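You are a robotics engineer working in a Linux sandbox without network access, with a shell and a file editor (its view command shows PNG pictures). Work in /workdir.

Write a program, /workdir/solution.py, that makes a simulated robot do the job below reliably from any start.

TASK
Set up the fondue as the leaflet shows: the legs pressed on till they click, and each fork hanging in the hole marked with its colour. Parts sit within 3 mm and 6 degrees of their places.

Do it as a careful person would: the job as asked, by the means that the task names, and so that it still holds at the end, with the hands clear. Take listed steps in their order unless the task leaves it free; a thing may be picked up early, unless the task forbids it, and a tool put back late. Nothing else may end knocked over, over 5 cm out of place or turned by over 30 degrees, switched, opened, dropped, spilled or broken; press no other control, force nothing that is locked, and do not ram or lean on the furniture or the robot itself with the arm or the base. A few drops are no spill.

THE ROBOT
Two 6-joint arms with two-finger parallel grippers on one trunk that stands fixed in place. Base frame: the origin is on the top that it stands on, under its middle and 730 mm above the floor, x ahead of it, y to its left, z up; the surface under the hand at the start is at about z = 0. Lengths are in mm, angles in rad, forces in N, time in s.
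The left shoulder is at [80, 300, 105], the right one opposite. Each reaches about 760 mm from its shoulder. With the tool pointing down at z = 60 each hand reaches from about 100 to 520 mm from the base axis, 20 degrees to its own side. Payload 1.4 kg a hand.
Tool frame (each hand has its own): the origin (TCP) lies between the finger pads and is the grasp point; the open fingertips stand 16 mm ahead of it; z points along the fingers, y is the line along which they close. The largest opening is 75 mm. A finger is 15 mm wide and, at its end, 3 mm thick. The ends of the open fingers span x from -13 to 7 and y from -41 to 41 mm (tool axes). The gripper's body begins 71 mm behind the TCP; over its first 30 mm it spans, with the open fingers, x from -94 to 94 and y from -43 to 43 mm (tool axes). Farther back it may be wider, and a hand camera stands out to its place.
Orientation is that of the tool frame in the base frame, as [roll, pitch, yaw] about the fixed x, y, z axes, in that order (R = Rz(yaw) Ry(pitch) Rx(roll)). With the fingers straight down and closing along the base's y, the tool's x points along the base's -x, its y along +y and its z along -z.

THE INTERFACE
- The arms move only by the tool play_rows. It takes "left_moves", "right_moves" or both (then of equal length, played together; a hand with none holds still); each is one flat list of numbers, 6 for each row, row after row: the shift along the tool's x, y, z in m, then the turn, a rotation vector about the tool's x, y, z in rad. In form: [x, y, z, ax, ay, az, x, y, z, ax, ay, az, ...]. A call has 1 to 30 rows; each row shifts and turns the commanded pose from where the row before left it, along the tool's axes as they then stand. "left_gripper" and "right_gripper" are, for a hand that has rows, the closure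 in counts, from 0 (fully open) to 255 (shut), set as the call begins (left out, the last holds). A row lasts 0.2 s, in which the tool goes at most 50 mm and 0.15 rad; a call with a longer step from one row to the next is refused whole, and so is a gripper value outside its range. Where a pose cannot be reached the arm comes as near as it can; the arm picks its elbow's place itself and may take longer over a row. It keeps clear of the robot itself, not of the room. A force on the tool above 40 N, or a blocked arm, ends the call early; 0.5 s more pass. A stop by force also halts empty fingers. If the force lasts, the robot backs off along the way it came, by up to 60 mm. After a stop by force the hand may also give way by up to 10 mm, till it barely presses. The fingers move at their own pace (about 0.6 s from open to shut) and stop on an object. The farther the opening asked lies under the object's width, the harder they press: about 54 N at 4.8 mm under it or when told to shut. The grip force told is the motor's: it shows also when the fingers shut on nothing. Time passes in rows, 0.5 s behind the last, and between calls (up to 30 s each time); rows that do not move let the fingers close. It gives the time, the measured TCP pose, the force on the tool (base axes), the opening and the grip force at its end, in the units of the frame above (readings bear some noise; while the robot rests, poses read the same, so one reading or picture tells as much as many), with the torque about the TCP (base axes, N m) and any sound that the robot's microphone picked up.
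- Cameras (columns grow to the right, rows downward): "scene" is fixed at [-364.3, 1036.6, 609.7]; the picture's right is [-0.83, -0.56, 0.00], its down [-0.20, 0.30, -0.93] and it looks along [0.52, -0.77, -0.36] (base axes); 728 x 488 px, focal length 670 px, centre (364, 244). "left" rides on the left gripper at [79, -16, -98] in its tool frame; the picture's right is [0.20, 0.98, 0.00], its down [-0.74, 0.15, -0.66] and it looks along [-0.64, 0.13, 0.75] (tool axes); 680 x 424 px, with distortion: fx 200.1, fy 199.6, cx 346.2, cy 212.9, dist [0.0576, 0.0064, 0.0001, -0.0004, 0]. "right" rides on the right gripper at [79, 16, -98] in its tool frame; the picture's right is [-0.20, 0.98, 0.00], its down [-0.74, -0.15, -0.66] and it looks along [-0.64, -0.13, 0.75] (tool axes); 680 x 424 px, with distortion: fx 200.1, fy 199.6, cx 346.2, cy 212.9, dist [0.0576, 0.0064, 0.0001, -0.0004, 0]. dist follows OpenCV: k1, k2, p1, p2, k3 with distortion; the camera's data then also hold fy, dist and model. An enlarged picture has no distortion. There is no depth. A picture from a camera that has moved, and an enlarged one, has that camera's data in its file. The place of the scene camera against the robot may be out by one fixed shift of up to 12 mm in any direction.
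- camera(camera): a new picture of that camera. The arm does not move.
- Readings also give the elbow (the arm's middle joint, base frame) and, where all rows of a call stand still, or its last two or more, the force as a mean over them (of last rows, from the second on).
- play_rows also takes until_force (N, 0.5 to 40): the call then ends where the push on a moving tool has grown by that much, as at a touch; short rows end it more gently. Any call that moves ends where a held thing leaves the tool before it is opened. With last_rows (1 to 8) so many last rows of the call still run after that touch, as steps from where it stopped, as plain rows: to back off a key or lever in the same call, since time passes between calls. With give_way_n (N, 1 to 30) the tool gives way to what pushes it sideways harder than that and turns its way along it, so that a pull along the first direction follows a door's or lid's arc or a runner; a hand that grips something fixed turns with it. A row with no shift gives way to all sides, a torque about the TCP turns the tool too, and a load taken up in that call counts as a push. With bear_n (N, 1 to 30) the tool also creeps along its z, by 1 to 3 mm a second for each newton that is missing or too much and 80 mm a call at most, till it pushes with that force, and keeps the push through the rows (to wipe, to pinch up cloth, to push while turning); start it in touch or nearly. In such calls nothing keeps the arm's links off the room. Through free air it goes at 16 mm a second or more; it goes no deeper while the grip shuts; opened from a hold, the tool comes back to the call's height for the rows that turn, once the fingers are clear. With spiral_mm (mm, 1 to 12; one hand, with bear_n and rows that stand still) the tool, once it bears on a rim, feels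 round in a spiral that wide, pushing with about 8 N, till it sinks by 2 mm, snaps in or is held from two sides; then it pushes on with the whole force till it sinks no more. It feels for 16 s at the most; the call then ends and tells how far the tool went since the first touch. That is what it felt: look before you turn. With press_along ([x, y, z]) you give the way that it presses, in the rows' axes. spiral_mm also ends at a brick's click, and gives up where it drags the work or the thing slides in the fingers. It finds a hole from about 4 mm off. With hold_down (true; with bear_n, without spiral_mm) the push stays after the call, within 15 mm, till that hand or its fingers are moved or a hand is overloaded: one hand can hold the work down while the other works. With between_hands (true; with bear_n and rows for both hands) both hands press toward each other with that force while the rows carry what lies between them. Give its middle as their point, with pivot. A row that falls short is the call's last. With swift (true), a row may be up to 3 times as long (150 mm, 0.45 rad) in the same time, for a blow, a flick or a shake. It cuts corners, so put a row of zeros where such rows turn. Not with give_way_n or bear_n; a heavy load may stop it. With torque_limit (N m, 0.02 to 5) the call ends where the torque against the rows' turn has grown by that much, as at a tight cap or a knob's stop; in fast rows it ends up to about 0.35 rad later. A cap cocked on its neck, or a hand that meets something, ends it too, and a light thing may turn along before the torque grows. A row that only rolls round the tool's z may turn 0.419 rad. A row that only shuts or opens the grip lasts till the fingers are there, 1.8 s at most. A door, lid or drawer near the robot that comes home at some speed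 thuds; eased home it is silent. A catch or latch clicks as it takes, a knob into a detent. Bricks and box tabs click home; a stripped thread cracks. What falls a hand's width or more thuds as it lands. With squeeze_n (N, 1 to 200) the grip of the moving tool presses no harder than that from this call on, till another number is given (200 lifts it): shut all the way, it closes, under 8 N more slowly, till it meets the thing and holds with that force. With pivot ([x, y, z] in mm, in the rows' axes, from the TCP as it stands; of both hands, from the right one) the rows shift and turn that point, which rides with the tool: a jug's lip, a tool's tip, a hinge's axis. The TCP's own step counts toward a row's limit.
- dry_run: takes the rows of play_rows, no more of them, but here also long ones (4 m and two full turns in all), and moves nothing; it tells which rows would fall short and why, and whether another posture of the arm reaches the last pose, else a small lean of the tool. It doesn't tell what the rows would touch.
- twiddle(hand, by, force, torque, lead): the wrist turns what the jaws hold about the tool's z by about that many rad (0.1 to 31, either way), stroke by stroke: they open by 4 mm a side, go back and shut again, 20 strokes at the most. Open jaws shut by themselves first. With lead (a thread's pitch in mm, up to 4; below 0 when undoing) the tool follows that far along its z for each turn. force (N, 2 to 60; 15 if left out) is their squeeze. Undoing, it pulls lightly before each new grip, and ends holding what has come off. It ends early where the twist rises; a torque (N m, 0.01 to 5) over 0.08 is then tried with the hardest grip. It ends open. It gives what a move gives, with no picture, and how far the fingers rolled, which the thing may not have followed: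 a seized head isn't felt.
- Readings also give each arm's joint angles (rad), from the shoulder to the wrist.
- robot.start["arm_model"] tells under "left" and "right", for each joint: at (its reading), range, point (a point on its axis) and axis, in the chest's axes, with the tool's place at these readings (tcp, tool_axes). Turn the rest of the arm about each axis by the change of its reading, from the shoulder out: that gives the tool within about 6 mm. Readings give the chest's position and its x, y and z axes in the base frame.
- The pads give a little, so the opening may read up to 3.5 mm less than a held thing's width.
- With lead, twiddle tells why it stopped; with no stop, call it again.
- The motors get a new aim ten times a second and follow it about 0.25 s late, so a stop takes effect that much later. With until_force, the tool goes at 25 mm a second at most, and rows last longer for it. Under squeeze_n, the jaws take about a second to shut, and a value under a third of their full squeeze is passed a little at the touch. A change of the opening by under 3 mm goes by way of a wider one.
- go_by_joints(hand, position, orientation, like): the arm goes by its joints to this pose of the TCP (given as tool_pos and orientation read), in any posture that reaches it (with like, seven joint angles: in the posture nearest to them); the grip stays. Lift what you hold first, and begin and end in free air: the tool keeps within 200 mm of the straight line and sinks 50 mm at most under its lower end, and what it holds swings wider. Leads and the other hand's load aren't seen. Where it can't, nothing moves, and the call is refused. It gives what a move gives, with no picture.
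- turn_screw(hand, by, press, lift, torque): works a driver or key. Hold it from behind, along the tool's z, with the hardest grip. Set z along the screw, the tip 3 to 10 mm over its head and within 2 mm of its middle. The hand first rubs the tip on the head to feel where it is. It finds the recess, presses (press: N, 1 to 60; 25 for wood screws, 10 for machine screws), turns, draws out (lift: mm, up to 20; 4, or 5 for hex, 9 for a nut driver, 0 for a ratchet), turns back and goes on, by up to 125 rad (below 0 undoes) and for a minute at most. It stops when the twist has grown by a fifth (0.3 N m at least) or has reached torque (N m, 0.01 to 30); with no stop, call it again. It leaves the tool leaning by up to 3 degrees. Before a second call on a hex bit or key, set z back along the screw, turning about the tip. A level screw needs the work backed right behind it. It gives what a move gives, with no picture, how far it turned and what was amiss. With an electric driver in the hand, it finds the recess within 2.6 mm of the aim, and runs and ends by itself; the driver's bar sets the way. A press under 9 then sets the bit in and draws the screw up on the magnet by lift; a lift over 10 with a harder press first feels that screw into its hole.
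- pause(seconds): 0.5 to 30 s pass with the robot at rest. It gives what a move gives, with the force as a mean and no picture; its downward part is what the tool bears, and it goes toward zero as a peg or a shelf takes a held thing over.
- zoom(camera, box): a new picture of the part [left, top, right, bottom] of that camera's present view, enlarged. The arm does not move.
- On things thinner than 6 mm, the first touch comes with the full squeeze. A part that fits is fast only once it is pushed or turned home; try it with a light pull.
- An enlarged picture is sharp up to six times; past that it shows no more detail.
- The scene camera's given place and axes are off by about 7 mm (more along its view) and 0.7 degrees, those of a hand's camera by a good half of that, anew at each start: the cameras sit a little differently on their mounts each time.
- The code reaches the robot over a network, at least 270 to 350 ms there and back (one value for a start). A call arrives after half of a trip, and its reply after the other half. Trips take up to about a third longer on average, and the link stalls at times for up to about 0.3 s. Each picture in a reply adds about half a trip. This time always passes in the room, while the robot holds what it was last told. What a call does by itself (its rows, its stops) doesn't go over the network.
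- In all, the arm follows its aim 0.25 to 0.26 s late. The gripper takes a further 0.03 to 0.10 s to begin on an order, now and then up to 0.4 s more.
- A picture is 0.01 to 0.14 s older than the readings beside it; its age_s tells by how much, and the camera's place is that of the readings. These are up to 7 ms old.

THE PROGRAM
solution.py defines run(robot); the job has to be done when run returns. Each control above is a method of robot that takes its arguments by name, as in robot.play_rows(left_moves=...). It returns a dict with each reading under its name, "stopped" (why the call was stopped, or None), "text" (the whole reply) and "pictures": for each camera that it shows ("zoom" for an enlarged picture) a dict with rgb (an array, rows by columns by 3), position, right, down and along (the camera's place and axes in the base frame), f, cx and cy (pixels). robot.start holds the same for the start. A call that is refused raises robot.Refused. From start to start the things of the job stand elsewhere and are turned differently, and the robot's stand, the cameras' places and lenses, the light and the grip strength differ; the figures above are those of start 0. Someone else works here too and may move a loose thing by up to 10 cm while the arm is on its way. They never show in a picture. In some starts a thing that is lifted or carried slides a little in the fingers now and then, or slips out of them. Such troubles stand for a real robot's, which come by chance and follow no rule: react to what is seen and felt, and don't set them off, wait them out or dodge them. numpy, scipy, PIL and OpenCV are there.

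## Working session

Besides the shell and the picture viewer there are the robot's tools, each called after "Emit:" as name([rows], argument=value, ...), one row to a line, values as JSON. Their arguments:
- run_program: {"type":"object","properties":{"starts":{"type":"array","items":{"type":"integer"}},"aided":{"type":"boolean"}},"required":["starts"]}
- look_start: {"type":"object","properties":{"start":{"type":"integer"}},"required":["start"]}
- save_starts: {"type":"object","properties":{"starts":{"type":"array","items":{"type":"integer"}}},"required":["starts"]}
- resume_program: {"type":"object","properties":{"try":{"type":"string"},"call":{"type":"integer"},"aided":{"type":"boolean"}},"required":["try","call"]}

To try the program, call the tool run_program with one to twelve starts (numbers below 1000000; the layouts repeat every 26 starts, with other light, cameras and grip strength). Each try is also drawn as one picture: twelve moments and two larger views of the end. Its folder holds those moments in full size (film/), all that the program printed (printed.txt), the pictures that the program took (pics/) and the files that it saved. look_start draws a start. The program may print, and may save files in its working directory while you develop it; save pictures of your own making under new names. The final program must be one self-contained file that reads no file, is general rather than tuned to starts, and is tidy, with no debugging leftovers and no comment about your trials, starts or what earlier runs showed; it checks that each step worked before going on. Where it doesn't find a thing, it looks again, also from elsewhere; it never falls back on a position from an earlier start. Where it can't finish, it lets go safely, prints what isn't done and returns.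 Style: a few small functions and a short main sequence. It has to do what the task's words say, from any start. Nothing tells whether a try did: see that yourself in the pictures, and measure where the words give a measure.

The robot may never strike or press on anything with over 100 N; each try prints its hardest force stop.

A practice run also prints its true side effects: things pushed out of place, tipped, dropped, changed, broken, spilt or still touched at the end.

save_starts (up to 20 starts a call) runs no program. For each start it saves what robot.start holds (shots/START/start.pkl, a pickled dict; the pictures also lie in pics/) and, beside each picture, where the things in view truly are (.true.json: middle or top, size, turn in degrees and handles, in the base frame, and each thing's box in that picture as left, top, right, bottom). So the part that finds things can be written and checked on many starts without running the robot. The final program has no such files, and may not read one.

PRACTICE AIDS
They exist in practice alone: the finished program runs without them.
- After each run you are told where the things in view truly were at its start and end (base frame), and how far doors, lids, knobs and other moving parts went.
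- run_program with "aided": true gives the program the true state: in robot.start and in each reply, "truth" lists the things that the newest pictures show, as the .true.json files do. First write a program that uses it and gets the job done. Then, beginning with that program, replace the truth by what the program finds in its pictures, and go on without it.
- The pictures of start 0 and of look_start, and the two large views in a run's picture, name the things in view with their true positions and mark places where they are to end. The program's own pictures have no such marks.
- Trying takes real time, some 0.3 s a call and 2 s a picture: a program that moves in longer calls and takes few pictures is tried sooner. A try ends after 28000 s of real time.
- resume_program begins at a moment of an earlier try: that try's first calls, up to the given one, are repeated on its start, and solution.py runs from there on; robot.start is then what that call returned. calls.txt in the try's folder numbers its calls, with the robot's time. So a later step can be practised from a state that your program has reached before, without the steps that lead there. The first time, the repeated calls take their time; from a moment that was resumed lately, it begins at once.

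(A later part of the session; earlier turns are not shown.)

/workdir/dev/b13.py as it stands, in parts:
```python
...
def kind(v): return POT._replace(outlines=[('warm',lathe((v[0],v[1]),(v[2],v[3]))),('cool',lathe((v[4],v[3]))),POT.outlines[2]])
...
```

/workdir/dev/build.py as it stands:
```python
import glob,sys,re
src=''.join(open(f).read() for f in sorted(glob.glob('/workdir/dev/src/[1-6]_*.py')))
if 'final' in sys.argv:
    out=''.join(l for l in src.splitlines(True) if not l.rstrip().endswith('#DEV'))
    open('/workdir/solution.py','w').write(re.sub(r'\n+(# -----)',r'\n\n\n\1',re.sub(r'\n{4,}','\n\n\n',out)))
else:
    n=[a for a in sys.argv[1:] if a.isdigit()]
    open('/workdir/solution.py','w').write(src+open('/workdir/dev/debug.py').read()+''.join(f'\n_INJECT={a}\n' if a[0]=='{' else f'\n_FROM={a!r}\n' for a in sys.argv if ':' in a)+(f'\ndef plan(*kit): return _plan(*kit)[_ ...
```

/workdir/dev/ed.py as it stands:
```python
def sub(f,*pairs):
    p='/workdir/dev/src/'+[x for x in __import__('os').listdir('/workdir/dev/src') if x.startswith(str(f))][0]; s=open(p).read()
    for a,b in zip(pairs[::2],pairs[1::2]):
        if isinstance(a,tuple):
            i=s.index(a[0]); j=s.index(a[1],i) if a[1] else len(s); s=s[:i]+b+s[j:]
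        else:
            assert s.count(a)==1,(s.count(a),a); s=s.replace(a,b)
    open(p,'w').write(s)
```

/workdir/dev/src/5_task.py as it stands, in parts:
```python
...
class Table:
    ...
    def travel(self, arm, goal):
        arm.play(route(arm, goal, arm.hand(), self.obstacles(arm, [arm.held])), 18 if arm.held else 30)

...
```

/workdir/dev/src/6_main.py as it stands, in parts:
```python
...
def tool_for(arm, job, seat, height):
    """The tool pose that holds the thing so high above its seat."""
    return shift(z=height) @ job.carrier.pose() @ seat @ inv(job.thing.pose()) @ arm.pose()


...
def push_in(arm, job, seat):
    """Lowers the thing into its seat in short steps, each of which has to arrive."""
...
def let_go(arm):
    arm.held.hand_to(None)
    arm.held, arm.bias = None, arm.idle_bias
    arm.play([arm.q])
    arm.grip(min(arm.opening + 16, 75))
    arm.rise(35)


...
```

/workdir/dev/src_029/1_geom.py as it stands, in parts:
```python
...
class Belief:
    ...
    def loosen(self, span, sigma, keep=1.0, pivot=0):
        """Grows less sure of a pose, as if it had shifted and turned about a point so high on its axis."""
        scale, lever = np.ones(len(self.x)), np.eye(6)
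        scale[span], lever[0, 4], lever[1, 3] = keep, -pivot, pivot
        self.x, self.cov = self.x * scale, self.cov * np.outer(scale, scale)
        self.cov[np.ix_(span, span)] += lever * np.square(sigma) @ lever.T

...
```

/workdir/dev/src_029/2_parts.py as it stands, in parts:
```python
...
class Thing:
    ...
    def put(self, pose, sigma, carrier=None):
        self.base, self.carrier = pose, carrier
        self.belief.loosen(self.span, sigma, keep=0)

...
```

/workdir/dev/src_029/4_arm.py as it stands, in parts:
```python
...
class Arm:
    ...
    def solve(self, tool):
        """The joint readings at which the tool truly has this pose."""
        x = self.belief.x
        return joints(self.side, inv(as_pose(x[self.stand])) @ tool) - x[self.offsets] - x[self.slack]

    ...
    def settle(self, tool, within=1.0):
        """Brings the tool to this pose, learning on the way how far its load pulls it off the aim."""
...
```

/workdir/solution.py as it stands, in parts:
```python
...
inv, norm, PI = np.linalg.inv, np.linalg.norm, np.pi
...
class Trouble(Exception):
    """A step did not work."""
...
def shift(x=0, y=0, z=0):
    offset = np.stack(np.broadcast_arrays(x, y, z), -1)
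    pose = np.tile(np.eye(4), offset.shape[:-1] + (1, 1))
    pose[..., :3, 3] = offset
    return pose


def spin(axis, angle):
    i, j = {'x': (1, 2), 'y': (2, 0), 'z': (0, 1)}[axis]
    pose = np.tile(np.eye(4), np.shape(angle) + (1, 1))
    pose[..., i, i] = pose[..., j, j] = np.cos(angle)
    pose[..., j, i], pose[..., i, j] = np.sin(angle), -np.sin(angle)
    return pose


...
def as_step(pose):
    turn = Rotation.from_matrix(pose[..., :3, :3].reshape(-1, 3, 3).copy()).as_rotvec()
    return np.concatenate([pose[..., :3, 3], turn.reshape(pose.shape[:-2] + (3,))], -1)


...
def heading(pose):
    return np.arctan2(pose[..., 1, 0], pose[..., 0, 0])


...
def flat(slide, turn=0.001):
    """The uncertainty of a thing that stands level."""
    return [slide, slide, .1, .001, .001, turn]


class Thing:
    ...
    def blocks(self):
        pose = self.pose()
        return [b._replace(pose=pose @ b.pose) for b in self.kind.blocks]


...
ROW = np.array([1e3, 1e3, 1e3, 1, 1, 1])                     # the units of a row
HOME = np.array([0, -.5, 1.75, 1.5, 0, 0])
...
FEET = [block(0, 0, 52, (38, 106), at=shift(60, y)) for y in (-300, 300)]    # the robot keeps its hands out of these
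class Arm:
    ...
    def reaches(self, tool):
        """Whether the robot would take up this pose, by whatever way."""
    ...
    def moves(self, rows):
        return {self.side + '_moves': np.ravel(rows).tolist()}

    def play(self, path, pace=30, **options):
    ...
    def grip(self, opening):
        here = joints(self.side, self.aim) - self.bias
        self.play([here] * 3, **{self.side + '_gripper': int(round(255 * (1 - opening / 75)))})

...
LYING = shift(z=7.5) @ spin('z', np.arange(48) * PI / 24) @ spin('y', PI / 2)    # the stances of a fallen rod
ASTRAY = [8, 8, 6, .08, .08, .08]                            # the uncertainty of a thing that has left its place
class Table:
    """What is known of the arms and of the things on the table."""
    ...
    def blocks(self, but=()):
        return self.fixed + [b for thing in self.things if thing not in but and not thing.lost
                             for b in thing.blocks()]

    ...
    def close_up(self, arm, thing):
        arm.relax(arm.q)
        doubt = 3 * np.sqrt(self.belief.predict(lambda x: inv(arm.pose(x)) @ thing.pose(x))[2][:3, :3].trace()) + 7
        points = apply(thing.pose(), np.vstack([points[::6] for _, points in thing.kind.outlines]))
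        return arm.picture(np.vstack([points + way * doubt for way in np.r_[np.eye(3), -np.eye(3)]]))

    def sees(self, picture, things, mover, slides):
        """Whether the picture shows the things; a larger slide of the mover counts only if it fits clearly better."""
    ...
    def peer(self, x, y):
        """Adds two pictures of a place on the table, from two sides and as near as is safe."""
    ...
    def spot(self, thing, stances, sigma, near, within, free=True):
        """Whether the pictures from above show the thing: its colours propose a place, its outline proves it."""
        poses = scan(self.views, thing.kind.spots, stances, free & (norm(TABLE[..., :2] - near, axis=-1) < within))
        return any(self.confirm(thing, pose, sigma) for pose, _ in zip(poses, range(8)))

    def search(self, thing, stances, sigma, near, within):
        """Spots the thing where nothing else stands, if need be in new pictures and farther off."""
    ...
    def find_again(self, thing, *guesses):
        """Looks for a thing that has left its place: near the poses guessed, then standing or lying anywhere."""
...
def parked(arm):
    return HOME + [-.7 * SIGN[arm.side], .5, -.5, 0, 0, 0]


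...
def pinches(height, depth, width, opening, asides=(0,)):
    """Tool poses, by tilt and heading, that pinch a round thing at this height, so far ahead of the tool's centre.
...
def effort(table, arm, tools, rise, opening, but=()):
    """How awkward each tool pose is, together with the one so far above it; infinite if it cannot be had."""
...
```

```bash
cd /workdir/dev; cat > e.py <<'E'
from ed import sub
sub(5,"""        for rank, sigma in enumerate(slides):
""","""        for trust, sigma in slides.items():
""","for thing in things) * .87 ** rank,","for thing in things) * trust,",
("    def find_again(self","def parked"),'''    def find_again(self, thing, *guesses):
        """Looks for a thing that has left its place: near the poses guessed, then standing or lying anywhere."""
        near, radius, upright = thing.pose()[:2, 3], thing.kind.blocks[0].radius, spin('z', thing.kind.turns)
        self.views = []
        self.peer(*near)
        for pose in guesses:
            stances = shift(z=pose[2, 3]) @ spin('z', heading(pose)) @ upright
            if self.spot(thing, stances, ASTRAY, pose[:2, 3], min(4 * radius, 120)):
                break
        else:
            self.search(thing, np.r_[upright, LYING] if radius < 10 else upright, ASTRAY, near, 200)
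        thing.lost = False


''')
sub(6,("SLIDES = ","TILTS"),"",
"""    raise Trouble('no grip suits it')""","""    job.thing.lost = True
    raise Trouble('no grip suits it')""",
("def check_hold","def sees_board"),'''def check_hold(table, arm):
    """Sees how the thing now lies in the fingers: as before, slid along its axis, or askew."""
    aside = min(arm.held.kind.blocks[0].radius / 7, 4)
    slides = {1: [.1, .1, .15, .003, .003, .04], .87: [.4, .4, 6, .006, .006, .04], .66: [aside, aside, 6, .1, .1, .1]}
    picture = table.close_up(arm, arm.held)
    if not table.sees(picture, [arm.held], arm.held, slides):
        raise Trouble('it cannot be seen in the fingers')
    return picture


''',"""    picture = table.close_up(arm, job.carrier)
    table.board.lost = not table.sees(picture, [job.carrier, *parts], table.board, [flat(.3, .003), flat(6, .06)])
""","""    picture, slides = table.close_up(arm, job.carrier), {1: flat(.3, .003), .87: flat(6, .06)}
    table.board.lost = not table.sees(picture, [job.carrier, *parts], table.board, slides)
""")
E
python3 e.py; cd ..; python3 dev/build.py final; cat >> solution.py <<'E'
def run(robot):
    table=Table(robot)
    for arm in table.arms:
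        arm.play([HOME + arm.q * [1, 0, 0, 0, 0, 1], parked(arm)]); arm.grip(54)
    g=pinches(12,12,38,54)[0]; import collections; why=collections.Counter()
    for xy in (82,-209),(60,-185),(110,-215),(60,-170):
      for arm in table.arms:
        tools=shift(*xy)@g.holds; keep=FEET[:]; e1=effort(table,arm,tools,30,54); FEET[:]=[]; e0=effort(table,arm,tools,30,54); FEET[:]=keep
        idx=np.argwhere(np.isfinite(e0)); idx=idx[np.linspace(0,len(idx)-1,min(len(idx),40)).astype(int)] if len(idx) else []
        ok=[tuple(map(int,i)) for i in idx if arm.reaches(tools[tuple(i)])]
        print(xy,arm.side,'with feet',np.isfinite(e1).sum(),'without',np.isfinite(e0).sum(),'ok',len(ok),'of',len(idx),ok[:6])
    arm=table.arms[0]; t=shift(82,-209)@g.holds[5,36]
    print(robot.dry_run(**arm.moves(as_step(inv(arm.aim)@t)/ROW))['text'][:400])
E
```

```text
(no output)
```

Emit:
run_program(starts=[58], aided=true)

```text
start 58: the program ran to its end; ended at 120 s after 290 calls; force stops 0; side effects: none; picture: runs/032_start58/film.png
truly, at the start (base frame, mm): fondue board middle [227.0, 114.0, 14.0], turned -92.0 degrees; burner cup middle [417.0, 45.0, 10.0], turned 104.0 degrees; tea light middle [31.0, -177.0, 8.0], turned -160.0 degrees; pot ring middle [257.0, 348.0, 18.0], turned -91.0 degrees; fondue pot middle [386.0, -206.0, 35.0], turned -21.0 degrees; fondue fork middle [319.0, -54.0, 89.0], turned -88.0 degrees; fondue fork middle [231.0, -57.0, 89.0], turned -88.0 degrees; fondue fork middle [363.0, -52.0, 89.0], turned -88.0 degrees; fondue fork middle [275.0, -55.0, 89.0], turned -88.0 degrees; fondue leg middle [293.0, 522.0, 53.0], turned -89.0 degrees; fondue leg middle [339.0, 523.0, 53.0], turned -89.0 degrees; fondue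 leg middle [385.0, 524.0, 53.0], turned -89.0 degrees; ring rest middle [257.0, 348.0, 7.0], turned -91.0 degrees; sample sign middle [390.0, -495.0, 20.0], turned -90.0 degrees; leaflet middle [601.0, 162.0, 133.0], turned -91.0 degrees; peg board middle [316.0, 522.0, 10.0], turned 1.0 degrees
truly, at the end (base frame, mm): fondue board middle [227.0, 114.0, 14.0], turned -92.0 degrees; burner cup middle [417.0, 45.0, 10.0], turned 104.0 degrees; tea light middle [31.0, -177.0, 8.0], turned -160.0 degrees; pot ring middle [257.0, 348.0, 18.0], turned -91.0 degrees; fondue pot middle [386.0, -206.0, 35.0], turned -21.0 degrees; fondue fork middle [319.0, -54.0, 89.0], turned -88.0 degrees; fondue fork middle [231.0, -57.0, 89.0], turned -88.0 degrees; fondue fork middle [363.0, -52.0, 89.0], turned -88.0 degrees; fondue fork middle [275.0, -55.0, 89.0], turned -88.0 degrees; fondue leg middle [247.0, 521.0, 53.0], turned -89.0 degrees; fondue leg middle [293.0, 522.0, 53.0], turned -89.0 degrees; fondue leg middle [339.0, 523.0, 53.0], turned -89.0 degrees; fondue leg middle [385.0, 524.0, 53.0], turned -89.0 degrees; light bulb middle [245.0, 605.0, 43.0], turned -90.0 degrees; lamp slat middle [404.0, 590.0, 71.0], turned 0.0 degrees; peg board middle [316.0, 522.0, 10.0], turned 1.0 degrees
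(82, -209) left with feet 0 without 66 ok 0 of 40 []
(82, -209) right with feet 0 without 17 ok 0 of 17 []
(60, -185) left with feet 1 without 117 ok 0 of 40 []
(60, -185) right with feet 2 without 55 ok 4 of 40 [(2, 9), (2, 11), (2, 12), (3, 10)]
(110, -215) left with feet 2 without 54 ok 5 of 40 [(2, 3), (2, 4), (2, 5), (10, 28), (10, 29)]
(110, -215) right with feet 9 without 28 ok 17 of 28 [(2, 0), (2, 1), (2, 2), (2, 3), (2, 4), (2, 5)]
(60, -170) left with feet 10 without 154 ok 3 of 40 [(8, 35), (10, 30), (10, 34)]
(60, -170) right with feet 12 without 166 ok 3 of 40 [(2, 8), (3, 9), (4, 8)]
left hand would fall short: row 1 (row 1: the arm would meet the other arm; short by 72.0 mm and 0.209 rad; no clear posture reaches the last pose from here)
```

```bash
cd /workdir/dev; cat > e.py <<'E'
from ed import sub
sub(4,"(38, 106)","(33, 101)")
sub(2,"carrier = base = origin = None","carrier = base = origin = first_hold = None")
sub(5,"""            self.search(thing, np.r_[upright, LYING] if radius < 10 else upright, ASTRAY, near, 200)
""","""            stances = np.r_[stances, upright, LYING] if radius < 10 else np.r_[stances, upright]
            self.search(thing, stances, ASTRAY, near, 200)
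""")
sub(6,"TILTS = ","GRIPPED = [.8, .8, .5, .02, .02, .02]                        # how far a thing may move as the fingers shut\nTILTS = ",
"""    thing.loosen([.8, .8, .5, .02, .02, .02])
""","""    thing.loosen(GRIPPED)
""",
"""[9, .15, 9, .004, 1, .004])
""","""[9, .15, 9, .004, 1, .004])
    thing.first_hold = inv(arm.pose()) @ thing.pose()
""",
("def put_back","def attempt_job"),'''def put_back(table, job):
    """Lowers a held thing into the place that it was taken from; if it misses that too, no slide is believed."""
    arm, seat = job.thing.carrier, inv(job.carrier.pose()) @ job.thing.origin
    table.travel(arm, arm.solve(tool_for(arm, job, seat, job.lift)))
    try:
        arm.settle(tool_for(arm, job, seat, job.lift - 5))
        push_in(arm, job._replace(sink=job.lift - 15, drop=0, press=0), seat)
    except Trouble:
        job.thing.put(job.thing.first_hold, flat(.1), arm)
        raise
    let_go(arm)


def set_down(table, job):
    """Lowers a held thing till it rests on whatever is below it."""
    arm, height = job.thing.carrier, job.thing.pose()[2, 3]
    below = inv(table.board.pose()) @ shift(z=-height) @ job.thing.pose()
    with suppress(Trouble):
        push_in(arm, job._replace(carrier=table.board, sink=height, drop=0, press=0), below)
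    let_go(arm)


''',"for step in (back_off, put_back) * 3:","for step in back_off, put_back, back_off, put_back, set_down:")
E
python3 e.py; cd ..; python3 dev/build.py
```

```text
(no output)
```

Emit:
run_program(starts=[156,158,159,161,162,170,174,175,177,178,180,181], aided=true)

```text
start 156: the program ran to its end; ended at 1258 s after 671 calls; force stops 0; side effects: none; picture: runs/033_start156/film.png
truly, at the start (base frame, mm): fondue board middle [270.0, 10.0, 14.0], turned -90.0 degrees; burner cup middle [432.0, -7.0, 10.0], turned 132.0 degrees; tea light middle [227.0, -338.0, 8.0], turned 9.0 degrees; pot ring middle [227.0, 241.0, 18.0], turned -93.0 degrees; fondue pot middle [381.0, -398.0, 35.0], turned -82.0 degrees; fondue fork middle [282.0, -143.0, 89.0], turned -92.0 degrees; fondue fork middle [194.0, -140.0, 89.0], turned -92.0 degrees; fondue fork middle [326.0, -145.0, 89.0], turned -92.0 degrees; fondue fork middle [238.0, -142.0, 89.0], turned -92.0 degrees; fondue leg middle [216.0, 383.0, 53.0], turned -87.0 degrees; fondue leg middle [262.0, 385.0, 53.0], turned -87.0 degrees; fondue leg middle [308.0, 387.0, 53.0], turned -87.0 degrees; fondue leg middle [354.0, 389.0, 53.0], turned -87.0 degrees; peg board middle [285.0, 386.0, 10.0], turned 3.0 degrees; lamp slat middle [404.0, 490.0, 71.0], turned 0.0 degrees; ring rest middle [227.0, 241.0, 7.0], turned -93.0 degrees
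truly, at the end (base frame, mm): fondue board middle [269.0, 10.0, 14.0], turned -90.0 degrees; burner cup middle [269.0, 9.0, 21.0], turned 150.0 degrees; pot ring middle [269.0, 10.0, 90.0], turned -91.0 degrees; fondue pot middle [298.0, -16.0, 114.0], turned -46.0 degrees; fondue fork middle [268.0, -71.0, 96.0], turned -91.0 degrees; fondue fork middle [350.0, 9.0, 96.0], turned -92.0 degrees; fondue fork middle [271.0, 91.0, 96.0], turned -67.0 degrees; fondue fork middle [188.0, 11.0, 96.0], turned -92.0 degrees; fondue leg middle [222.0, 59.0, 57.0], turned -143.0 degrees; fondue leg middle [221.0, -38.0, 57.0], turned -171.0 degrees; fondue leg middle [317.0, -38.0, 57.0], turned -157.0 degrees; light bulb middle [245.0, 505.0, 43.0], turned -90.0 degrees; lamp slat middle [404.0, 490.0, 71.0], turned 0.0 degrees; lamp slat middle [404.0, 528.0, 71.0], turned 0.0 degrees; lamp slat middle [404.0, 566.0, 71.0], turned 0.0 degrees; bulb block middle [245.0, 505.0, 11.0], turned -90.0 degrees
leg: it does not go into its seat
The fondue is set up.
real 1376s cpu 144s

start 158: the program ran to its end; ended at 1345 s after 681 calls; force stops 0; side effects: none; picture: runs/033_start158/film.png
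truly, at the start (base frame, mm): fondue board middle [263.0, 61.0, 14.0], turned -89.0 degrees; burner cup middle [414.0, -1.0, 10.0], turned 27.0 degrees; pot ring middle [297.0, 282.0, 18.0], turned -93.0 degrees; fondue pot middle [362.0, -289.0, 35.0], turned 130.0 degrees; fondue fork middle [329.0, -111.0, 89.0], turned -88.0 degrees; fondue fork middle [241.0, -115.0, 89.0], turned -88.0 degrees; fondue fork middle [373.0, -110.0, 89.0], turned -88.0 degrees; fondue fork middle [285.0, -113.0, 89.0], turned -88.0 degrees; fondue leg middle [145.0, 429.0, 53.0], turned -85.0 degrees; fondue leg middle [191.0, 433.0, 53.0], turned -85.0 degrees; fondue leg middle [236.0, 437.0, 53.0], turned -85.0 degrees; fondue leg middle [282.0, 441.0, 53.0], turned -85.0 degrees; ring rest middle [297.0, 282.0, 7.0], turned -93.0 degrees; fork holder middle [307.0, -112.0, 43.0], turned 2.0 degrees; lamp slat middle [404.0, 540.0, 71.0], turned 0.0 degrees; peg board middle [213.0, 435.0, 10.0], turned 5.0 degrees
truly, at the end (base frame, mm): fondue board middle [262.0, 61.0, 14.0], turned -89.0 degrees; burner cup middle [262.0, 60.0, 21.0], turned 10.0 degrees; pot ring middle [263.0, 61.0, 90.0], turned -90.0 degrees; fondue pot middle [292.0, 35.0, 114.0], turned -43.0 degrees; fondue fork middle [263.0, -20.0, 96.0], turned -91.0 degrees; fondue fork middle [345.0, 61.0, 96.0], turned -90.0 degrees; fondue fork middle [263.0, 142.0, 96.0], turned -64.0 degrees; fondue fork middle [181.0, 61.0, 96.0], turned -91.0 degrees; fondue leg middle [214.0, 109.0, 57.0], turned -153.0 degrees; fondue leg middle [215.0, 12.0, 57.0], turned -149.0 degrees; fondue leg middle [311.0, 13.0, 57.0], turned -153.0 degrees; light bulb middle [245.0, 555.0, 43.0], turned -90.0 degrees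; lamp slat middle [404.0, 540.0, 71.0], turned 0.0 degrees; lamp slat middle [404.0, 578.0, 71.0], turned 0.0 degrees; bulb block middle [245.0, 555.0, 11.0], turned -90.0 degrees; peg board middle [214.0, 435.0, 10.0], turned 5.0 degrees
The fondue is set up.
real 1388s cpu 136s

start 159: the program ran to its end; ended at 1441 s after 741 calls; force stops 0; side effects: none; picture: runs/033_start159/film.png
truly, at the start (base frame, mm): fondue board middle [277.0, 97.0, 14.0], turned -90.0 degrees; burner cup middle [34.0, -124.0, 10.0], turned 99.0 degrees; tea light middle [144.0, -230.0, 8.0], turned 124.0 degrees; pot ring middle [248.0, 325.0, 18.0], turned -88.0 degrees; fondue pot middle [354.0, -194.0, 35.0], turned -1.0 degrees; fondue fork middle [319.0, -52.0, 89.0], turned -89.0 degrees; fondue fork middle [231.0, -54.0, 89.0], turned -89.0 degrees; fondue fork middle [363.0, -51.0, 89.0], turned -89.0 degrees; fondue fork middle [275.0, -53.0, 89.0], turned -89.0 degrees; fondue leg middle [116.0, 480.0, 53.0], turned -88.0 degrees; fondue leg middle [162.0, 482.0, 53.0], turned -88.0 degrees; fondue leg middle [208.0, 484.0, 53.0], turned -88.0 degrees; fondue leg middle [254.0, 485.0, 53.0], turned -88.0 degrees; ring rest middle [248.0, 325.0, 7.0], turned -88.0 degrees; sample sign middle [390.0, -495.0, 20.0], turned -90.0 degrees; fork holder middle [297.0, -52.0, 43.0], turned 1.0 degrees
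truly, at the end (base frame, mm): fondue board middle [276.0, 97.0, 14.0], turned -90.0 degrees; pot ring middle [276.0, 98.0, 90.0], turned -90.0 degrees; fondue pot middle [304.0, 71.0, 114.0], turned -45.0 degrees; fondue fork middle [275.0, 17.0, 96.0], turned -89.0 degrees; fondue fork middle [357.0, 97.0, 96.0], turned -90.0 degrees; fondue fork middle [276.0, 179.0, 96.0], turned -90.0 degrees; fondue fork middle [195.0, 98.0, 96.0], turned -90.0 degrees; fondue leg middle [228.0, 50.0, 57.0], turned -141.0 degrees; fondue leg middle [324.0, 49.0, 57.0], turned -121.0 degrees; light bulb middle [245.0, 605.0, 43.0], turned -90.0 degrees; lamp slat middle [404.0, 590.0, 71.0], turned 0.0 degrees; peg board middle [184.0, 482.0, 10.0], turned 2.0 degrees; long trivet bar middle [170.0, -485.0, 9.0], turned 0.0 degrees; sample sign middle [390.0, -495.0, 20.0], turned -90.0 degrees; medium trivet bar middle [170.0, -530.0, 9.0], turned 0.0 degrees; medium trivet bar middle [170.0, -440.0, 9.0], turned 0.0 degrees
leg: it does not go into its seat
yellow fork: it does not go into its seat
yellow fork: it does not go into its seat
The fondue is set up.
real 1519s cpu 159s

start 161: the program ran to its end; ended at 1258 s after 659 calls; force stops 0; side effects: none; picture: runs/033_start161/film.png
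truly, at the start (base frame, mm): fondue board middle [233.0, 12.0, 14.0], turned -101.0 degrees; burner cup middle [15.0, -103.0, 10.0], turned -99.0 degrees; tea light middle [123.0, -216.0, 8.0], turned 71.0 degrees; pot ring middle [291.0, 245.0, 18.0], turned -92.0 degrees; fondue pot middle [331.0, -348.0, 35.0], turned -111.0 degrees; fondue fork middle [332.0, -159.0, 89.0], turned -87.0 degrees; fondue fork middle [244.0, -163.0, 89.0], turned -87.0 degrees; fondue fork middle [376.0, -157.0, 89.0], turned -87.0 degrees; fondue fork middle [288.0, -161.0, 89.0], turned -87.0 degrees; fondue leg middle [199.0, 400.0, 53.0], turned -95.0 degrees; fondue leg middle [245.0, 396.0, 53.0], turned -95.0 degrees; fondue leg middle [291.0, 392.0, 53.0], turned -95.0 degrees; fondue leg middle [337.0, 388.0, 53.0], turned -95.0 degrees; ring rest middle [291.0, 245.0, 7.0], turned -92.0 degrees; fork holder middle [310.0, -160.0, 43.0], turned 3.0 degrees; peg board middle [268.0, 394.0, 10.0], turned -5.0 degrees
truly, at the end (base frame, mm): fondue board middle [233.0, 12.0, 14.0], turned -101.0 degrees; pot ring middle [233.0, 12.0, 90.0], turned -101.0 degrees; fondue pot middle [256.0, -20.0, 114.0], turned -56.0 degrees; fondue fork middle [218.0, -67.0, 96.0], turned -100.0 degrees; fondue fork middle [312.0, -4.0, 96.0], turned -101.0 degrees; fondue fork middle [248.0, 92.0, 96.0], turned -69.0 degrees; fondue fork middle [154.0, 29.0, 96.0], turned -57.0 degrees; fondue leg middle [289.0, 51.0, 57.0], turned -138.0 degrees; fondue leg middle [195.0, 69.0, 57.0], turned -155.0 degrees; fondue leg middle [177.0, -26.0, 57.0], turned -161.0 degrees; fondue leg middle [272.0, -44.0, 57.0], turned -166.0 degrees; light bulb middle [245.0, 505.0, 43.0], turned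 -90.0 degrees; lamp slat middle [404.0, 490.0, 71.0], turned 0.0 degrees; lamp slat middle [404.0, 528.0, 71.0], turned 0.0 degrees; lamp slat middle [404.0, 566.0, 71.0], turned 0.0 degrees; bulb block middle [245.0, 505.0, 11.0], turned -90.0 degrees
The fondue is set up.
real 1348s cpu 138s

start 162: the program ran to its end; ended at 1350 s after 721 calls; force stops 0; side effects: none; picture: runs/033_start162/film.png
truly, at the start (base frame, mm): fondue board middle [227.0, 114.0, 14.0], turned -92.0 degrees; burner cup middle [417.0, 45.0, 10.0], turned 104.0 degrees; tea light middle [31.0, -177.0, 8.0], turned -160.0 degrees; pot ring middle [257.0, 348.0, 18.0], turned -91.0 degrees; fondue pot middle [386.0, -206.0, 35.0], turned -21.0 degrees; fondue fork middle [319.0, -54.0, 89.0], turned -88.0 degrees; fondue fork middle [231.0, -57.0, 89.0], turned -88.0 degrees; fondue fork middle [363.0, -52.0, 89.0], turned -88.0 degrees; fondue fork middle [275.0, -55.0, 89.0], turned -88.0 degrees; fondue leg middle [247.0, 521.0, 53.0], turned -89.0 degrees; fondue leg middle [293.0, 522.0, 53.0], turned -89.0 degrees; fondue leg middle [339.0, 523.0, 53.0], turned -89.0 degrees; fondue leg middle [385.0, 524.0, 53.0], turned -89.0 degrees; ring rest middle [257.0, 348.0, 7.0], turned -91.0 degrees; sample sign middle [390.0, -495.0, 20.0], turned -90.0 degrees; leaflet middle [601.0, 162.0, 133.0], turned -91.0 degrees
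truly, at the end (base frame, mm): fondue board middle [227.0, 114.0, 14.0], turned -92.0 degrees; burner cup middle [228.0, 114.0, 21.0], turned 80.0 degrees; pot ring middle [227.0, 115.0, 90.0], turned -92.0 degrees; fondue pot middle [253.0, 84.0, 114.0], turned -47.0 degrees; fondue fork middle [225.0, 34.0, 96.0], turned -92.0 degrees; fondue fork middle [309.0, 113.0, 96.0], turned -90.0 degrees; fondue fork middle [229.0, 196.0, 96.0], turned -88.0 degrees; fondue fork middle [147.0, 117.0, 96.0], turned -43.0 degrees; fondue leg middle [181.0, 164.0, 57.0], turned -148.0 degrees; fondue leg middle [177.0, 68.0, 57.0], turned -152.0 degrees; fondue leg middle [273.0, 64.0, 57.0], turned -161.0 degrees; light bulb middle [245.0, 605.0, 43.0], turned -90.0 degrees; lamp slat middle [404.0, 590.0, 71.0], turned 0.0 degrees; peg board middle [316.0, 522.0, 10.0], turned 1.0 degrees; sample sign middle [390.0, -495.0, 20.0], turned -90.0 degrees; long trivet bar middle [170.0, -485.0, 9.0], turned 0.0 degrees
The fondue is set up.
real 1410s cpu 147s

start 170: the program ran to its end; ended at 845 s after 471 calls; force stops 0; side effects: none; picture: runs/033_start170/film.png
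truly, at the start (base frame, mm): fondue board middle [282.0, -491.0, 14.0], turned -87.0 degrees; burner cup middle [98.0, -831.0, 10.0], turned -37.0 degrees; tea light middle [175.0, -825.0, 8.0], turned -127.0 degrees; pot ring middle [370.0, -266.0, 18.0], turned -95.0 degrees; fondue pot middle [357.0, -811.0, 35.0], turned 149.0 degrees; fondue fork middle [310.0, -650.0, 89.0], turned -88.0 degrees; fondue fork middle [222.0, -654.0, 89.0], turned -88.0 degrees; fondue fork middle [353.0, -649.0, 89.0], turned -88.0 degrees; fondue fork middle [266.0, -652.0, 89.0], turned -88.0 degrees; fondue leg middle [195.0, -89.0, 53.0], turned -86.0 degrees; fondue leg middle [241.0, -86.0, 53.0], turned -86.0 degrees; fondue leg middle [287.0, -83.0, 53.0], turned -86.0 degrees; fondue leg middle [333.0, -79.0, 53.0], turned -86.0 degrees; ring rest middle [370.0, -266.0, 7.0], turned -95.0 degrees; lamp slat middle [404.0, 180.0, 71.0], turned 0.0 degrees; lamp slat middle [404.0, 142.0, 71.0], turned 0.0 degrees
truly, at the end (base frame, mm): fondue board middle [282.0, -491.0, 14.0], turned -87.0 degrees; burner cup middle [282.0, -491.0, 21.0], turned -6.0 degrees; tea light middle [281.0, -491.0, 28.0], turned -81.0 degrees; pot ring middle [283.0, -491.0, 90.0], turned -87.0 degrees; fondue pot middle [352.0, -809.0, 35.0], turned 151.0 degrees; fondue fork middle [310.0, -650.0, 89.0], turned -88.0 degrees; fondue fork middle [222.0, -654.0, 89.0], turned -88.0 degrees; fondue fork middle [353.0, -649.0, 89.0], turned -88.0 degrees; fondue fork middle [266.0, -652.0, 89.0], turned -88.0 degrees; fondue leg middle [328.0, -440.0, 57.0], turned -127.0 degrees; fondue leg middle [237.0, -541.0, 57.0], turned -145.0 degrees; fondue leg middle [333.0, -536.0, 57.0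], turned -143.0 degrees; fork holder middle [288.0, -651.0, 43.0], turned 2.0 degrees; ring rest middle [370.0, -266.0, 7.0], turned -95.0 degrees; leaflet middle [599.0, 370.0, 133.0], turned -90.0 degrees; lamp slat middle [404.0, 180.0, 71.0], turned 0.0 degrees
leg: it does not go into its seat
pot: it is not where it was
pot: a pose is out of reach
pot: a pose is out of reach
pot: a pose is out of reach
pot: a pose is out of reach
pot: a pose is out of reach
pot: a pose is out of reach
pot: a pose is out of reach
pot: a pose is out of reach
pot: a pose is out of reach
pot: a pose is out of reach
pot: a pose is out of reach
pot: a pose is out of reach
pot: a pose is out of reach
pot: a pose is out of reach
pot: a pose is out of reach
Not done: pot, blue fork, green fork, yellow fork, red fork
real 928s cpu 102s

start 174: the program ran to its end; ended at 1229 s after 650 calls; force stops 0; side effects: none; picture: runs/033_start174/film.png
truly, at the start (base frame, mm): fondue board middle [269.0, 14.0, 14.0], turned -92.0 degrees; burner cup middle [448.0, 86.0, 10.0], turned -88.0 degrees; tea light middle [135.0, -197.0, 8.0], turned -94.0 degrees; pot ring middle [297.0, 244.0, 18.0], turned -92.0 degrees; fondue pot middle [418.0, -314.0, 35.0], turned 15.0 degrees; fondue fork middle [338.0, -142.0, 89.0], turned -87.0 degrees; fondue fork middle [250.0, -147.0, 89.0], turned -87.0 degrees; fondue fork middle [382.0, -140.0, 89.0], turned -87.0 degrees; fondue fork middle [294.0, -145.0, 89.0], turned -87.0 degrees; fondue leg middle [269.0, 400.0, 53.0], turned -82.0 degrees; fondue leg middle [314.0, 406.0, 53.0], turned -82.0 degrees; fondue leg middle [360.0, 412.0, 53.0], turned -82.0 degrees; fondue leg middle [406.0, 419.0, 53.0], turned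 -82.0 degrees; locking plate middle [235.0, 625.0, 9.0], turned -90.0 degrees; light bulb middle [245.0, 505.0, 43.0], turned -90.0 degrees; bulb block middle [245.0, 505.0, 11.0], turned -90.0 degrees
truly, at the end (base frame, mm): fondue board middle [269.0, 14.0, 14.0], turned -92.0 degrees; burner cup middle [268.0, 15.0, 21.0], turned -114.0 degrees; pot ring middle [270.0, 15.0, 90.0], turned -92.0 degrees; fondue pot middle [297.0, -14.0, 114.0], turned -48.0 degrees; fondue fork middle [267.0, -66.0, 96.0], turned -91.0 degrees; fondue fork middle [351.0, 11.0, 96.0], turned -93.0 degrees; fondue fork middle [273.0, 96.0, 96.0], turned -91.0 degrees; fondue fork middle [189.0, 18.0, 96.0], turned -93.0 degrees; fondue leg middle [319.0, 61.0, 57.0], turned -137.0 degrees; fondue leg middle [223.0, 64.0, 57.0], turned -153.0 degrees; fondue leg middle [219.0, -32.0, 57.0], turned -152.0 degrees; fondue leg middle [315.0, -36.0, 57.0], turned -154.0 degrees; light bulb middle [245.0, 505.0, 43.0], turned -90.0 degrees; lamp slat middle [404.0, 490.0, 71.0], turned 0.0 degrees; lamp slat middle [404.0, 528.0, 71.0], turned 0.0 degrees; bulb block middle [245.0, 505.0, 11.0], turned -90.0 degrees
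The fondue is set up.
real 1315s cpu 135s

start 175: the program ran to its end; ended at 1287 s after 663 calls; force stops 0; side effects: none; picture: runs/033_start175/film.png
truly, at the start (base frame, mm): fondue board middle [270.0, 10.0, 14.0], turned -90.0 degrees; burner cup middle [271.0, -375.0, 10.0], turned 167.0 degrees; tea light middle [164.0, -147.0, 8.0], turned 56.0 degrees; pot ring middle [285.0, 231.0, 18.0], turned -89.0 degrees; fondue pot middle [498.0, -317.0, 35.0], turned -25.0 degrees; fondue fork middle [393.0, -152.0, 89.0], turned -79.0 degrees; fondue fork middle [307.0, -168.0, 89.0], turned -79.0 degrees; fondue fork middle [437.0, -143.0, 89.0], turned -79.0 degrees; fondue fork middle [350.0, -160.0, 89.0], turned -79.0 degrees; fondue leg middle [206.0, 401.0, 53.0], turned -82.0 degrees; fondue leg middle [251.0, 408.0, 53.0], turned -82.0 degrees; fondue leg middle [297.0, 414.0, 53.0], turned -82.0 degrees; fondue leg middle [342.0, 421.0, 53.0], turned -82.0 degrees; locking plate middle [235.0, 625.0, 9.0], turned -90.0 degrees; light bulb middle [245.0, 505.0, 43.0], turned -90.0 degrees; fork holder middle [372.0, -156.0, 43.0], turned 11.0 degrees
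truly, at the end (base frame, mm): fondue board middle [270.0, 10.0, 14.0], turned -90.0 degrees; pot ring middle [270.0, 10.0, 90.0], turned -91.0 degrees; fondue pot middle [297.0, -20.0, 114.0], turned -45.0 degrees; fondue fork middle [269.0, -70.0, 96.0], turned -91.0 degrees; fondue fork middle [350.0, 9.0, 96.0], turned -91.0 degrees; fondue fork middle [188.0, 12.0, 96.0], turned -91.0 degrees; fondue leg middle [318.0, 58.0, 57.0], turned -138.0 degrees; fondue leg middle [222.0, 58.0, 57.0], turned -146.0 degrees; fondue leg middle [222.0, -38.0, 57.0], turned -142.0 degrees; fondue leg middle [318.0, -38.0, 57.0], turned -144.0 degrees; light bulb middle [245.0, 505.0, 43.0], turned -90.0 degrees; lamp slat middle [404.0, 490.0, 71.0], turned 0.0 degrees; lamp slat middle [404.0, 528.0, 71.0], turned 0.0 degrees; bulb block middle [245.0, 505.0, 11.0], turned -90.0 degrees; lamp slat middle [404.0, 566.0, 71.0], turned 0.0 degrees; peg board middle [274.0, 411.0, 10.0], turned 8.0 degrees
The fondue is set up.
real 1366s cpu 136s

start 177: the program ran to its end; ended at 1241 s after 649 calls; force stops 0; side effects: none; picture: runs/033_start177/film.png
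truly, at the start (base frame, mm): fondue board middle [296.0, 104.0, 14.0], turned -91.0 degrees; burner cup middle [85.0, -81.0, 10.0], turned -113.0 degrees; tea light middle [173.0, -165.0, 8.0], turned 119.0 degrees; pot ring middle [268.0, 334.0, 18.0], turned -97.0 degrees; fondue pot middle [392.0, -292.0, 35.0], turned -57.0 degrees; fondue fork middle [304.0, -66.0, 89.0], turned -101.0 degrees; fondue fork middle [217.0, -50.0, 89.0], turned -101.0 degrees; fondue fork middle [347.0, -74.0, 89.0], turned -101.0 degrees; fondue fork middle [260.0, -58.0, 89.0], turned -101.0 degrees; fondue leg middle [277.0, 484.0, 53.0], turned -89.0 degrees; fondue leg middle [323.0, 484.0, 53.0], turned -89.0 degrees; fondue leg middle [369.0, 485.0, 53.0], turned -89.0 degrees; fondue leg middle [415.0, 485.0, 53.0], turned -89.0 degrees; light bulb middle [245.0, 605.0, 43.0], turned -90.0 degrees; bulb block middle [245.0, 605.0, 11.0], turned -90.0 degrees; locking plate middle [235.0, 725.0, 9.0], turned -90.0 degrees
truly, at the end (base frame, mm): fondue board middle [296.0, 104.0, 14.0], turned -91.0 degrees; pot ring middle [297.0, 104.0, 90.0], turned -91.0 degrees; fondue pot middle [326.0, 76.0, 114.0], turned -46.0 degrees; fondue fork middle [295.0, 23.0, 96.0], turned -91.0 degrees; fondue fork middle [378.0, 103.0, 96.0], turned -91.0 degrees; fondue fork middle [298.0, 185.0, 96.0], turned -91.0 degrees; fondue fork middle [215.0, 106.0, 96.0], turned -91.0 degrees; fondue leg middle [345.0, 151.0, 57.0], turned -133.0 degrees; fondue leg middle [249.0, 153.0, 57.0], turned -138.0 degrees; fondue leg middle [247.0, 57.0, 57.0], turned -160.0 degrees; fondue leg middle [343.0, 55.0, 57.0], turned -145.0 degrees; light bulb middle [245.0, 605.0, 43.0],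 turned -90.0 degrees; lamp slat middle [404.0, 590.0, 71.0], turned 0.0 degrees; long trivet bar middle [170.0, -485.0, 9.0], turned 0.0 degrees; peg board middle [346.0, 484.0, 10.0], turned 1.0 degrees; medium trivet bar middle [170.0, -440.0, 9.0], turned 0.0 degrees
The fondue is set up.
real 1307s cpu 139s

start 178: the program ran to its end; ended at 1334 s after 708 calls; force stops 0; side effects: none; picture: runs/033_start178/film.png
truly, at the start (base frame, mm): fondue board middle [264.0, 4.0, 14.0], turned -87.0 degrees; burner cup middle [63.0, -105.0, 10.0], turned 163.0 degrees; tea light middle [136.0, -216.0, 8.0], turned -40.0 degrees; pot ring middle [239.0, 227.0, 18.0], turned -89.0 degrees; fondue pot middle [484.0, -341.0, 35.0], turned 146.0 degrees; fondue fork middle [366.0, -168.0, 89.0], turned -80.0 degrees; fondue fork middle [280.0, -184.0, 89.0], turned -80.0 degrees; fondue fork middle [409.0, -160.0, 89.0], turned -80.0 degrees; fondue fork middle [323.0, -176.0, 89.0], turned -80.0 degrees; fondue leg middle [320.0, 405.0, 53.0], turned -86.0 degrees; fondue leg middle [366.0, 408.0, 53.0], turned -86.0 degrees; fondue leg middle [412.0, 412.0, 53.0], turned -86.0 degrees; fondue leg middle [458.0, 415.0, 53.0], turned -86.0 degrees; fork holder middle [345.0, -172.0, 43.0], turned 10.0 degrees; peg board middle [389.0, 410.0, 10.0], turned 4.0 degrees; lamp slat middle [404.0, 490.0, 71.0], turned 0.0 degrees
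truly, at the end (base frame, mm): fondue board middle [264.0, 4.0, 14.0], turned -87.0 degrees; pot ring middle [264.0, 4.0, 90.0], turned -87.0 degrees; fondue pot middle [293.0, -21.0, 114.0], turned -42.0 degrees; fondue fork middle [268.0, -77.0, 96.0], turned -89.0 degrees; fondue fork middle [345.0, 8.0, 96.0], turned -86.0 degrees; fondue fork middle [260.0, 85.0, 96.0], turned -57.0 degrees; fondue fork middle [183.0, 1.0, 96.0], turned -89.0 degrees; fondue leg middle [309.0, 55.0, 57.0], turned -139.0 degrees; fondue leg middle [213.0, 50.0, 57.0], turned -155.0 degrees; fondue leg middle [218.0, -46.0, 57.0], turned -169.0 degrees; fondue leg middle [314.0, -41.0, 57.0], turned -149.0 degrees; light bulb middle [245.0, 505.0, 43.0], turned -90.0 degrees; lamp slat middle [404.0, 490.0, 71.0], turned 0.0 degrees; lamp slat middle [404.0, 528.0, 71.0], turned 0.0 degrees; bulb block middle [245.0, 505.0, 11.0], turned -90.0 degrees; lamp slat middle [404.0, 566.0, 71.0], turned 0.0 degrees
pot: it is not where it was
yellow fork: it does not go into its seat
yellow fork: it does not go into its seat
The fondue is set up.
real 1406s cpu 149s

start 180: the program ran to its end; ended at 1209 s after 652 calls; force stops 0; side effects: none; picture: runs/033_start180/film.png
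truly, at the start (base frame, mm): fondue board middle [260.0, 119.0, 14.0], turned -90.0 degrees; burner cup middle [256.0, -146.0, 10.0], turned 155.0 degrees; tea light middle [142.0, -187.0, 8.0], turned -162.0 degrees; pot ring middle [228.0, 341.0, 18.0], turned -97.0 degrees; fondue pot middle [347.0, -298.0, 35.0], turned -148.0 degrees; fondue fork middle [312.0, -40.0, 89.0], turned -90.0 degrees; fondue fork middle [224.0, -40.0, 89.0], turned -90.0 degrees; fondue fork middle [356.0, -40.0, 89.0], turned -90.0 degrees; fondue fork middle [268.0, -40.0, 89.0], turned -90.0 degrees; fondue leg middle [171.0, 499.0, 53.0], turned -91.0 degrees; fondue leg middle [263.0, 498.0, 53.0], turned -91.0 degrees; fondue leg middle [309.0, 498.0, 53.0], turned -91.0 degrees; ring rest middle [228.0, 341.0, 7.0], turned -97.0 degrees; sample sign middle [390.0, -495.0, 20.0], turned -90.0 degrees; leaflet middle [578.0, 86.0, 133.0], turned -103.0 degrees; peg board middle [240.0, 498.0, 10.0], turned -1.0 degrees
truly, at the end (base frame, mm): fondue board middle [259.0, 119.0, 14.0], turned -90.0 degrees; pot ring middle [260.0, 119.0, 90.0], turned -90.0 degrees; fondue pot middle [289.0, 94.0, 114.0], turned -43.0 degrees; fondue fork middle [260.0, 38.0, 96.0], turned -90.0 degrees; fondue fork middle [341.0, 119.0, 96.0], turned -89.0 degrees; fondue fork middle [260.0, 201.0, 96.0], turned -85.0 degrees; fondue fork middle [179.0, 120.0, 96.0], turned -89.0 degrees; fondue leg middle [211.0, 71.0, 57.0], turned -153.0 degrees; fondue leg middle [307.0, 71.0, 57.0], turned -143.0 degrees; light bulb middle [245.0, 605.0, 43.0], turned -90.0 degrees; peg board middle [239.0, 498.0, 10.0], turned -1.0 degrees; lamp slat middle [404.0, 590.0, 71.0], turned 0.0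 degrees; long trivet bar middle [170.0, -485.0, 9.0], turned 0.0 degrees; sample sign middle [390.0, -495.0, 20.0], turned -90.0 degrees; medium trivet bar middle [170.0, -530.0, 9.0], turned 0.0 degrees; medium trivet bar middle [170.0, -440.0, 9.0], turned 0.0 degrees
The fondue is set up.
real 1307s cpu 140s

start 181: the program ran to its end; ended at 1495 s after 731 calls; force stops 0; side effects: none; picture: runs/033_start181/film.png
truly, at the start (base frame, mm): fondue board middle [270.0, 10.0, 14.0], turned -90.0 degrees; burner cup middle [156.0, -331.0, 10.0], turned 162.0 degrees; tea light middle [171.0, -239.0, 8.0], turned -83.0 degrees; pot ring middle [224.0, 223.0, 18.0], turned -89.0 degrees; fondue pot middle [327.0, -334.0, 35.0], turned 71.0 degrees; fondue fork middle [328.0, -154.0, 89.0], turned -90.0 degrees; fondue fork middle [240.0, -153.0, 89.0], turned -90.0 degrees; fondue fork middle [372.0, -154.0, 89.0], turned -90.0 degrees; fondue fork middle [284.0, -153.0, 89.0], turned -90.0 degrees; fondue leg middle [301.0, 394.0, 53.0], turned -88.0 degrees; fondue leg middle [347.0, 395.0, 53.0], turned -88.0 degrees; fondue leg middle [393.0, 396.0, 53.0], turned -88.0 degrees; fondue leg middle [439.0, 397.0, 53.0], turned -88.0 degrees; peg board middle [370.0, 396.0, 10.0], turned 2.0 degrees; fork holder middle [306.0, -154.0, 43.0], turned 0.0 degrees; lamp slat middle [404.0, 490.0, 71.0], turned 0.0 degrees
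truly, at the end (base frame, mm): fondue board middle [270.0, 10.0, 14.0], turned -90.0 degrees; pot ring middle [270.0, 10.0, 90.0], turned -91.0 degrees; fondue pot middle [296.0, -19.0, 114.0], turned -44.0 degrees; fondue fork middle [269.0, -70.0, 96.0], turned -92.0 degrees; fondue fork middle [351.0, 10.0, 96.0], turned -90.0 degrees; fondue fork middle [271.0, 91.0, 96.0], turned -95.0 degrees; fondue fork middle [189.0, 12.0, 96.0], turned -91.0 degrees; fondue leg middle [318.0, 58.0, 57.0], turned -137.0 degrees; fondue leg middle [222.0, 58.0, 57.0], turned -155.0 degrees; fondue leg middle [221.0, -38.0, 57.0], turned -173.0 degrees; fondue leg middle [318.0, -38.0, 57.0], turned -157.0 degrees; light bulb middle [245.0, 505.0, 43.0], turned -90.0 degrees; lamp slat middle [404.0, 490.0, 71.0], turned 0.0 degrees; lamp slat middle [404.0, 528.0, 71.0], turned 0.0 degrees; lamp slat middle [404.0, 566.0, 71.0], turned 0.0 degrees; bulb block middle [245.0, 505.0, 11.0], turned -90.0 degrees
ring: stopped in row 16 (left hand): the held thing left the tool; the commanded pose is now the measured one
The fondue is set up.
real 1510s cpu 140s
```

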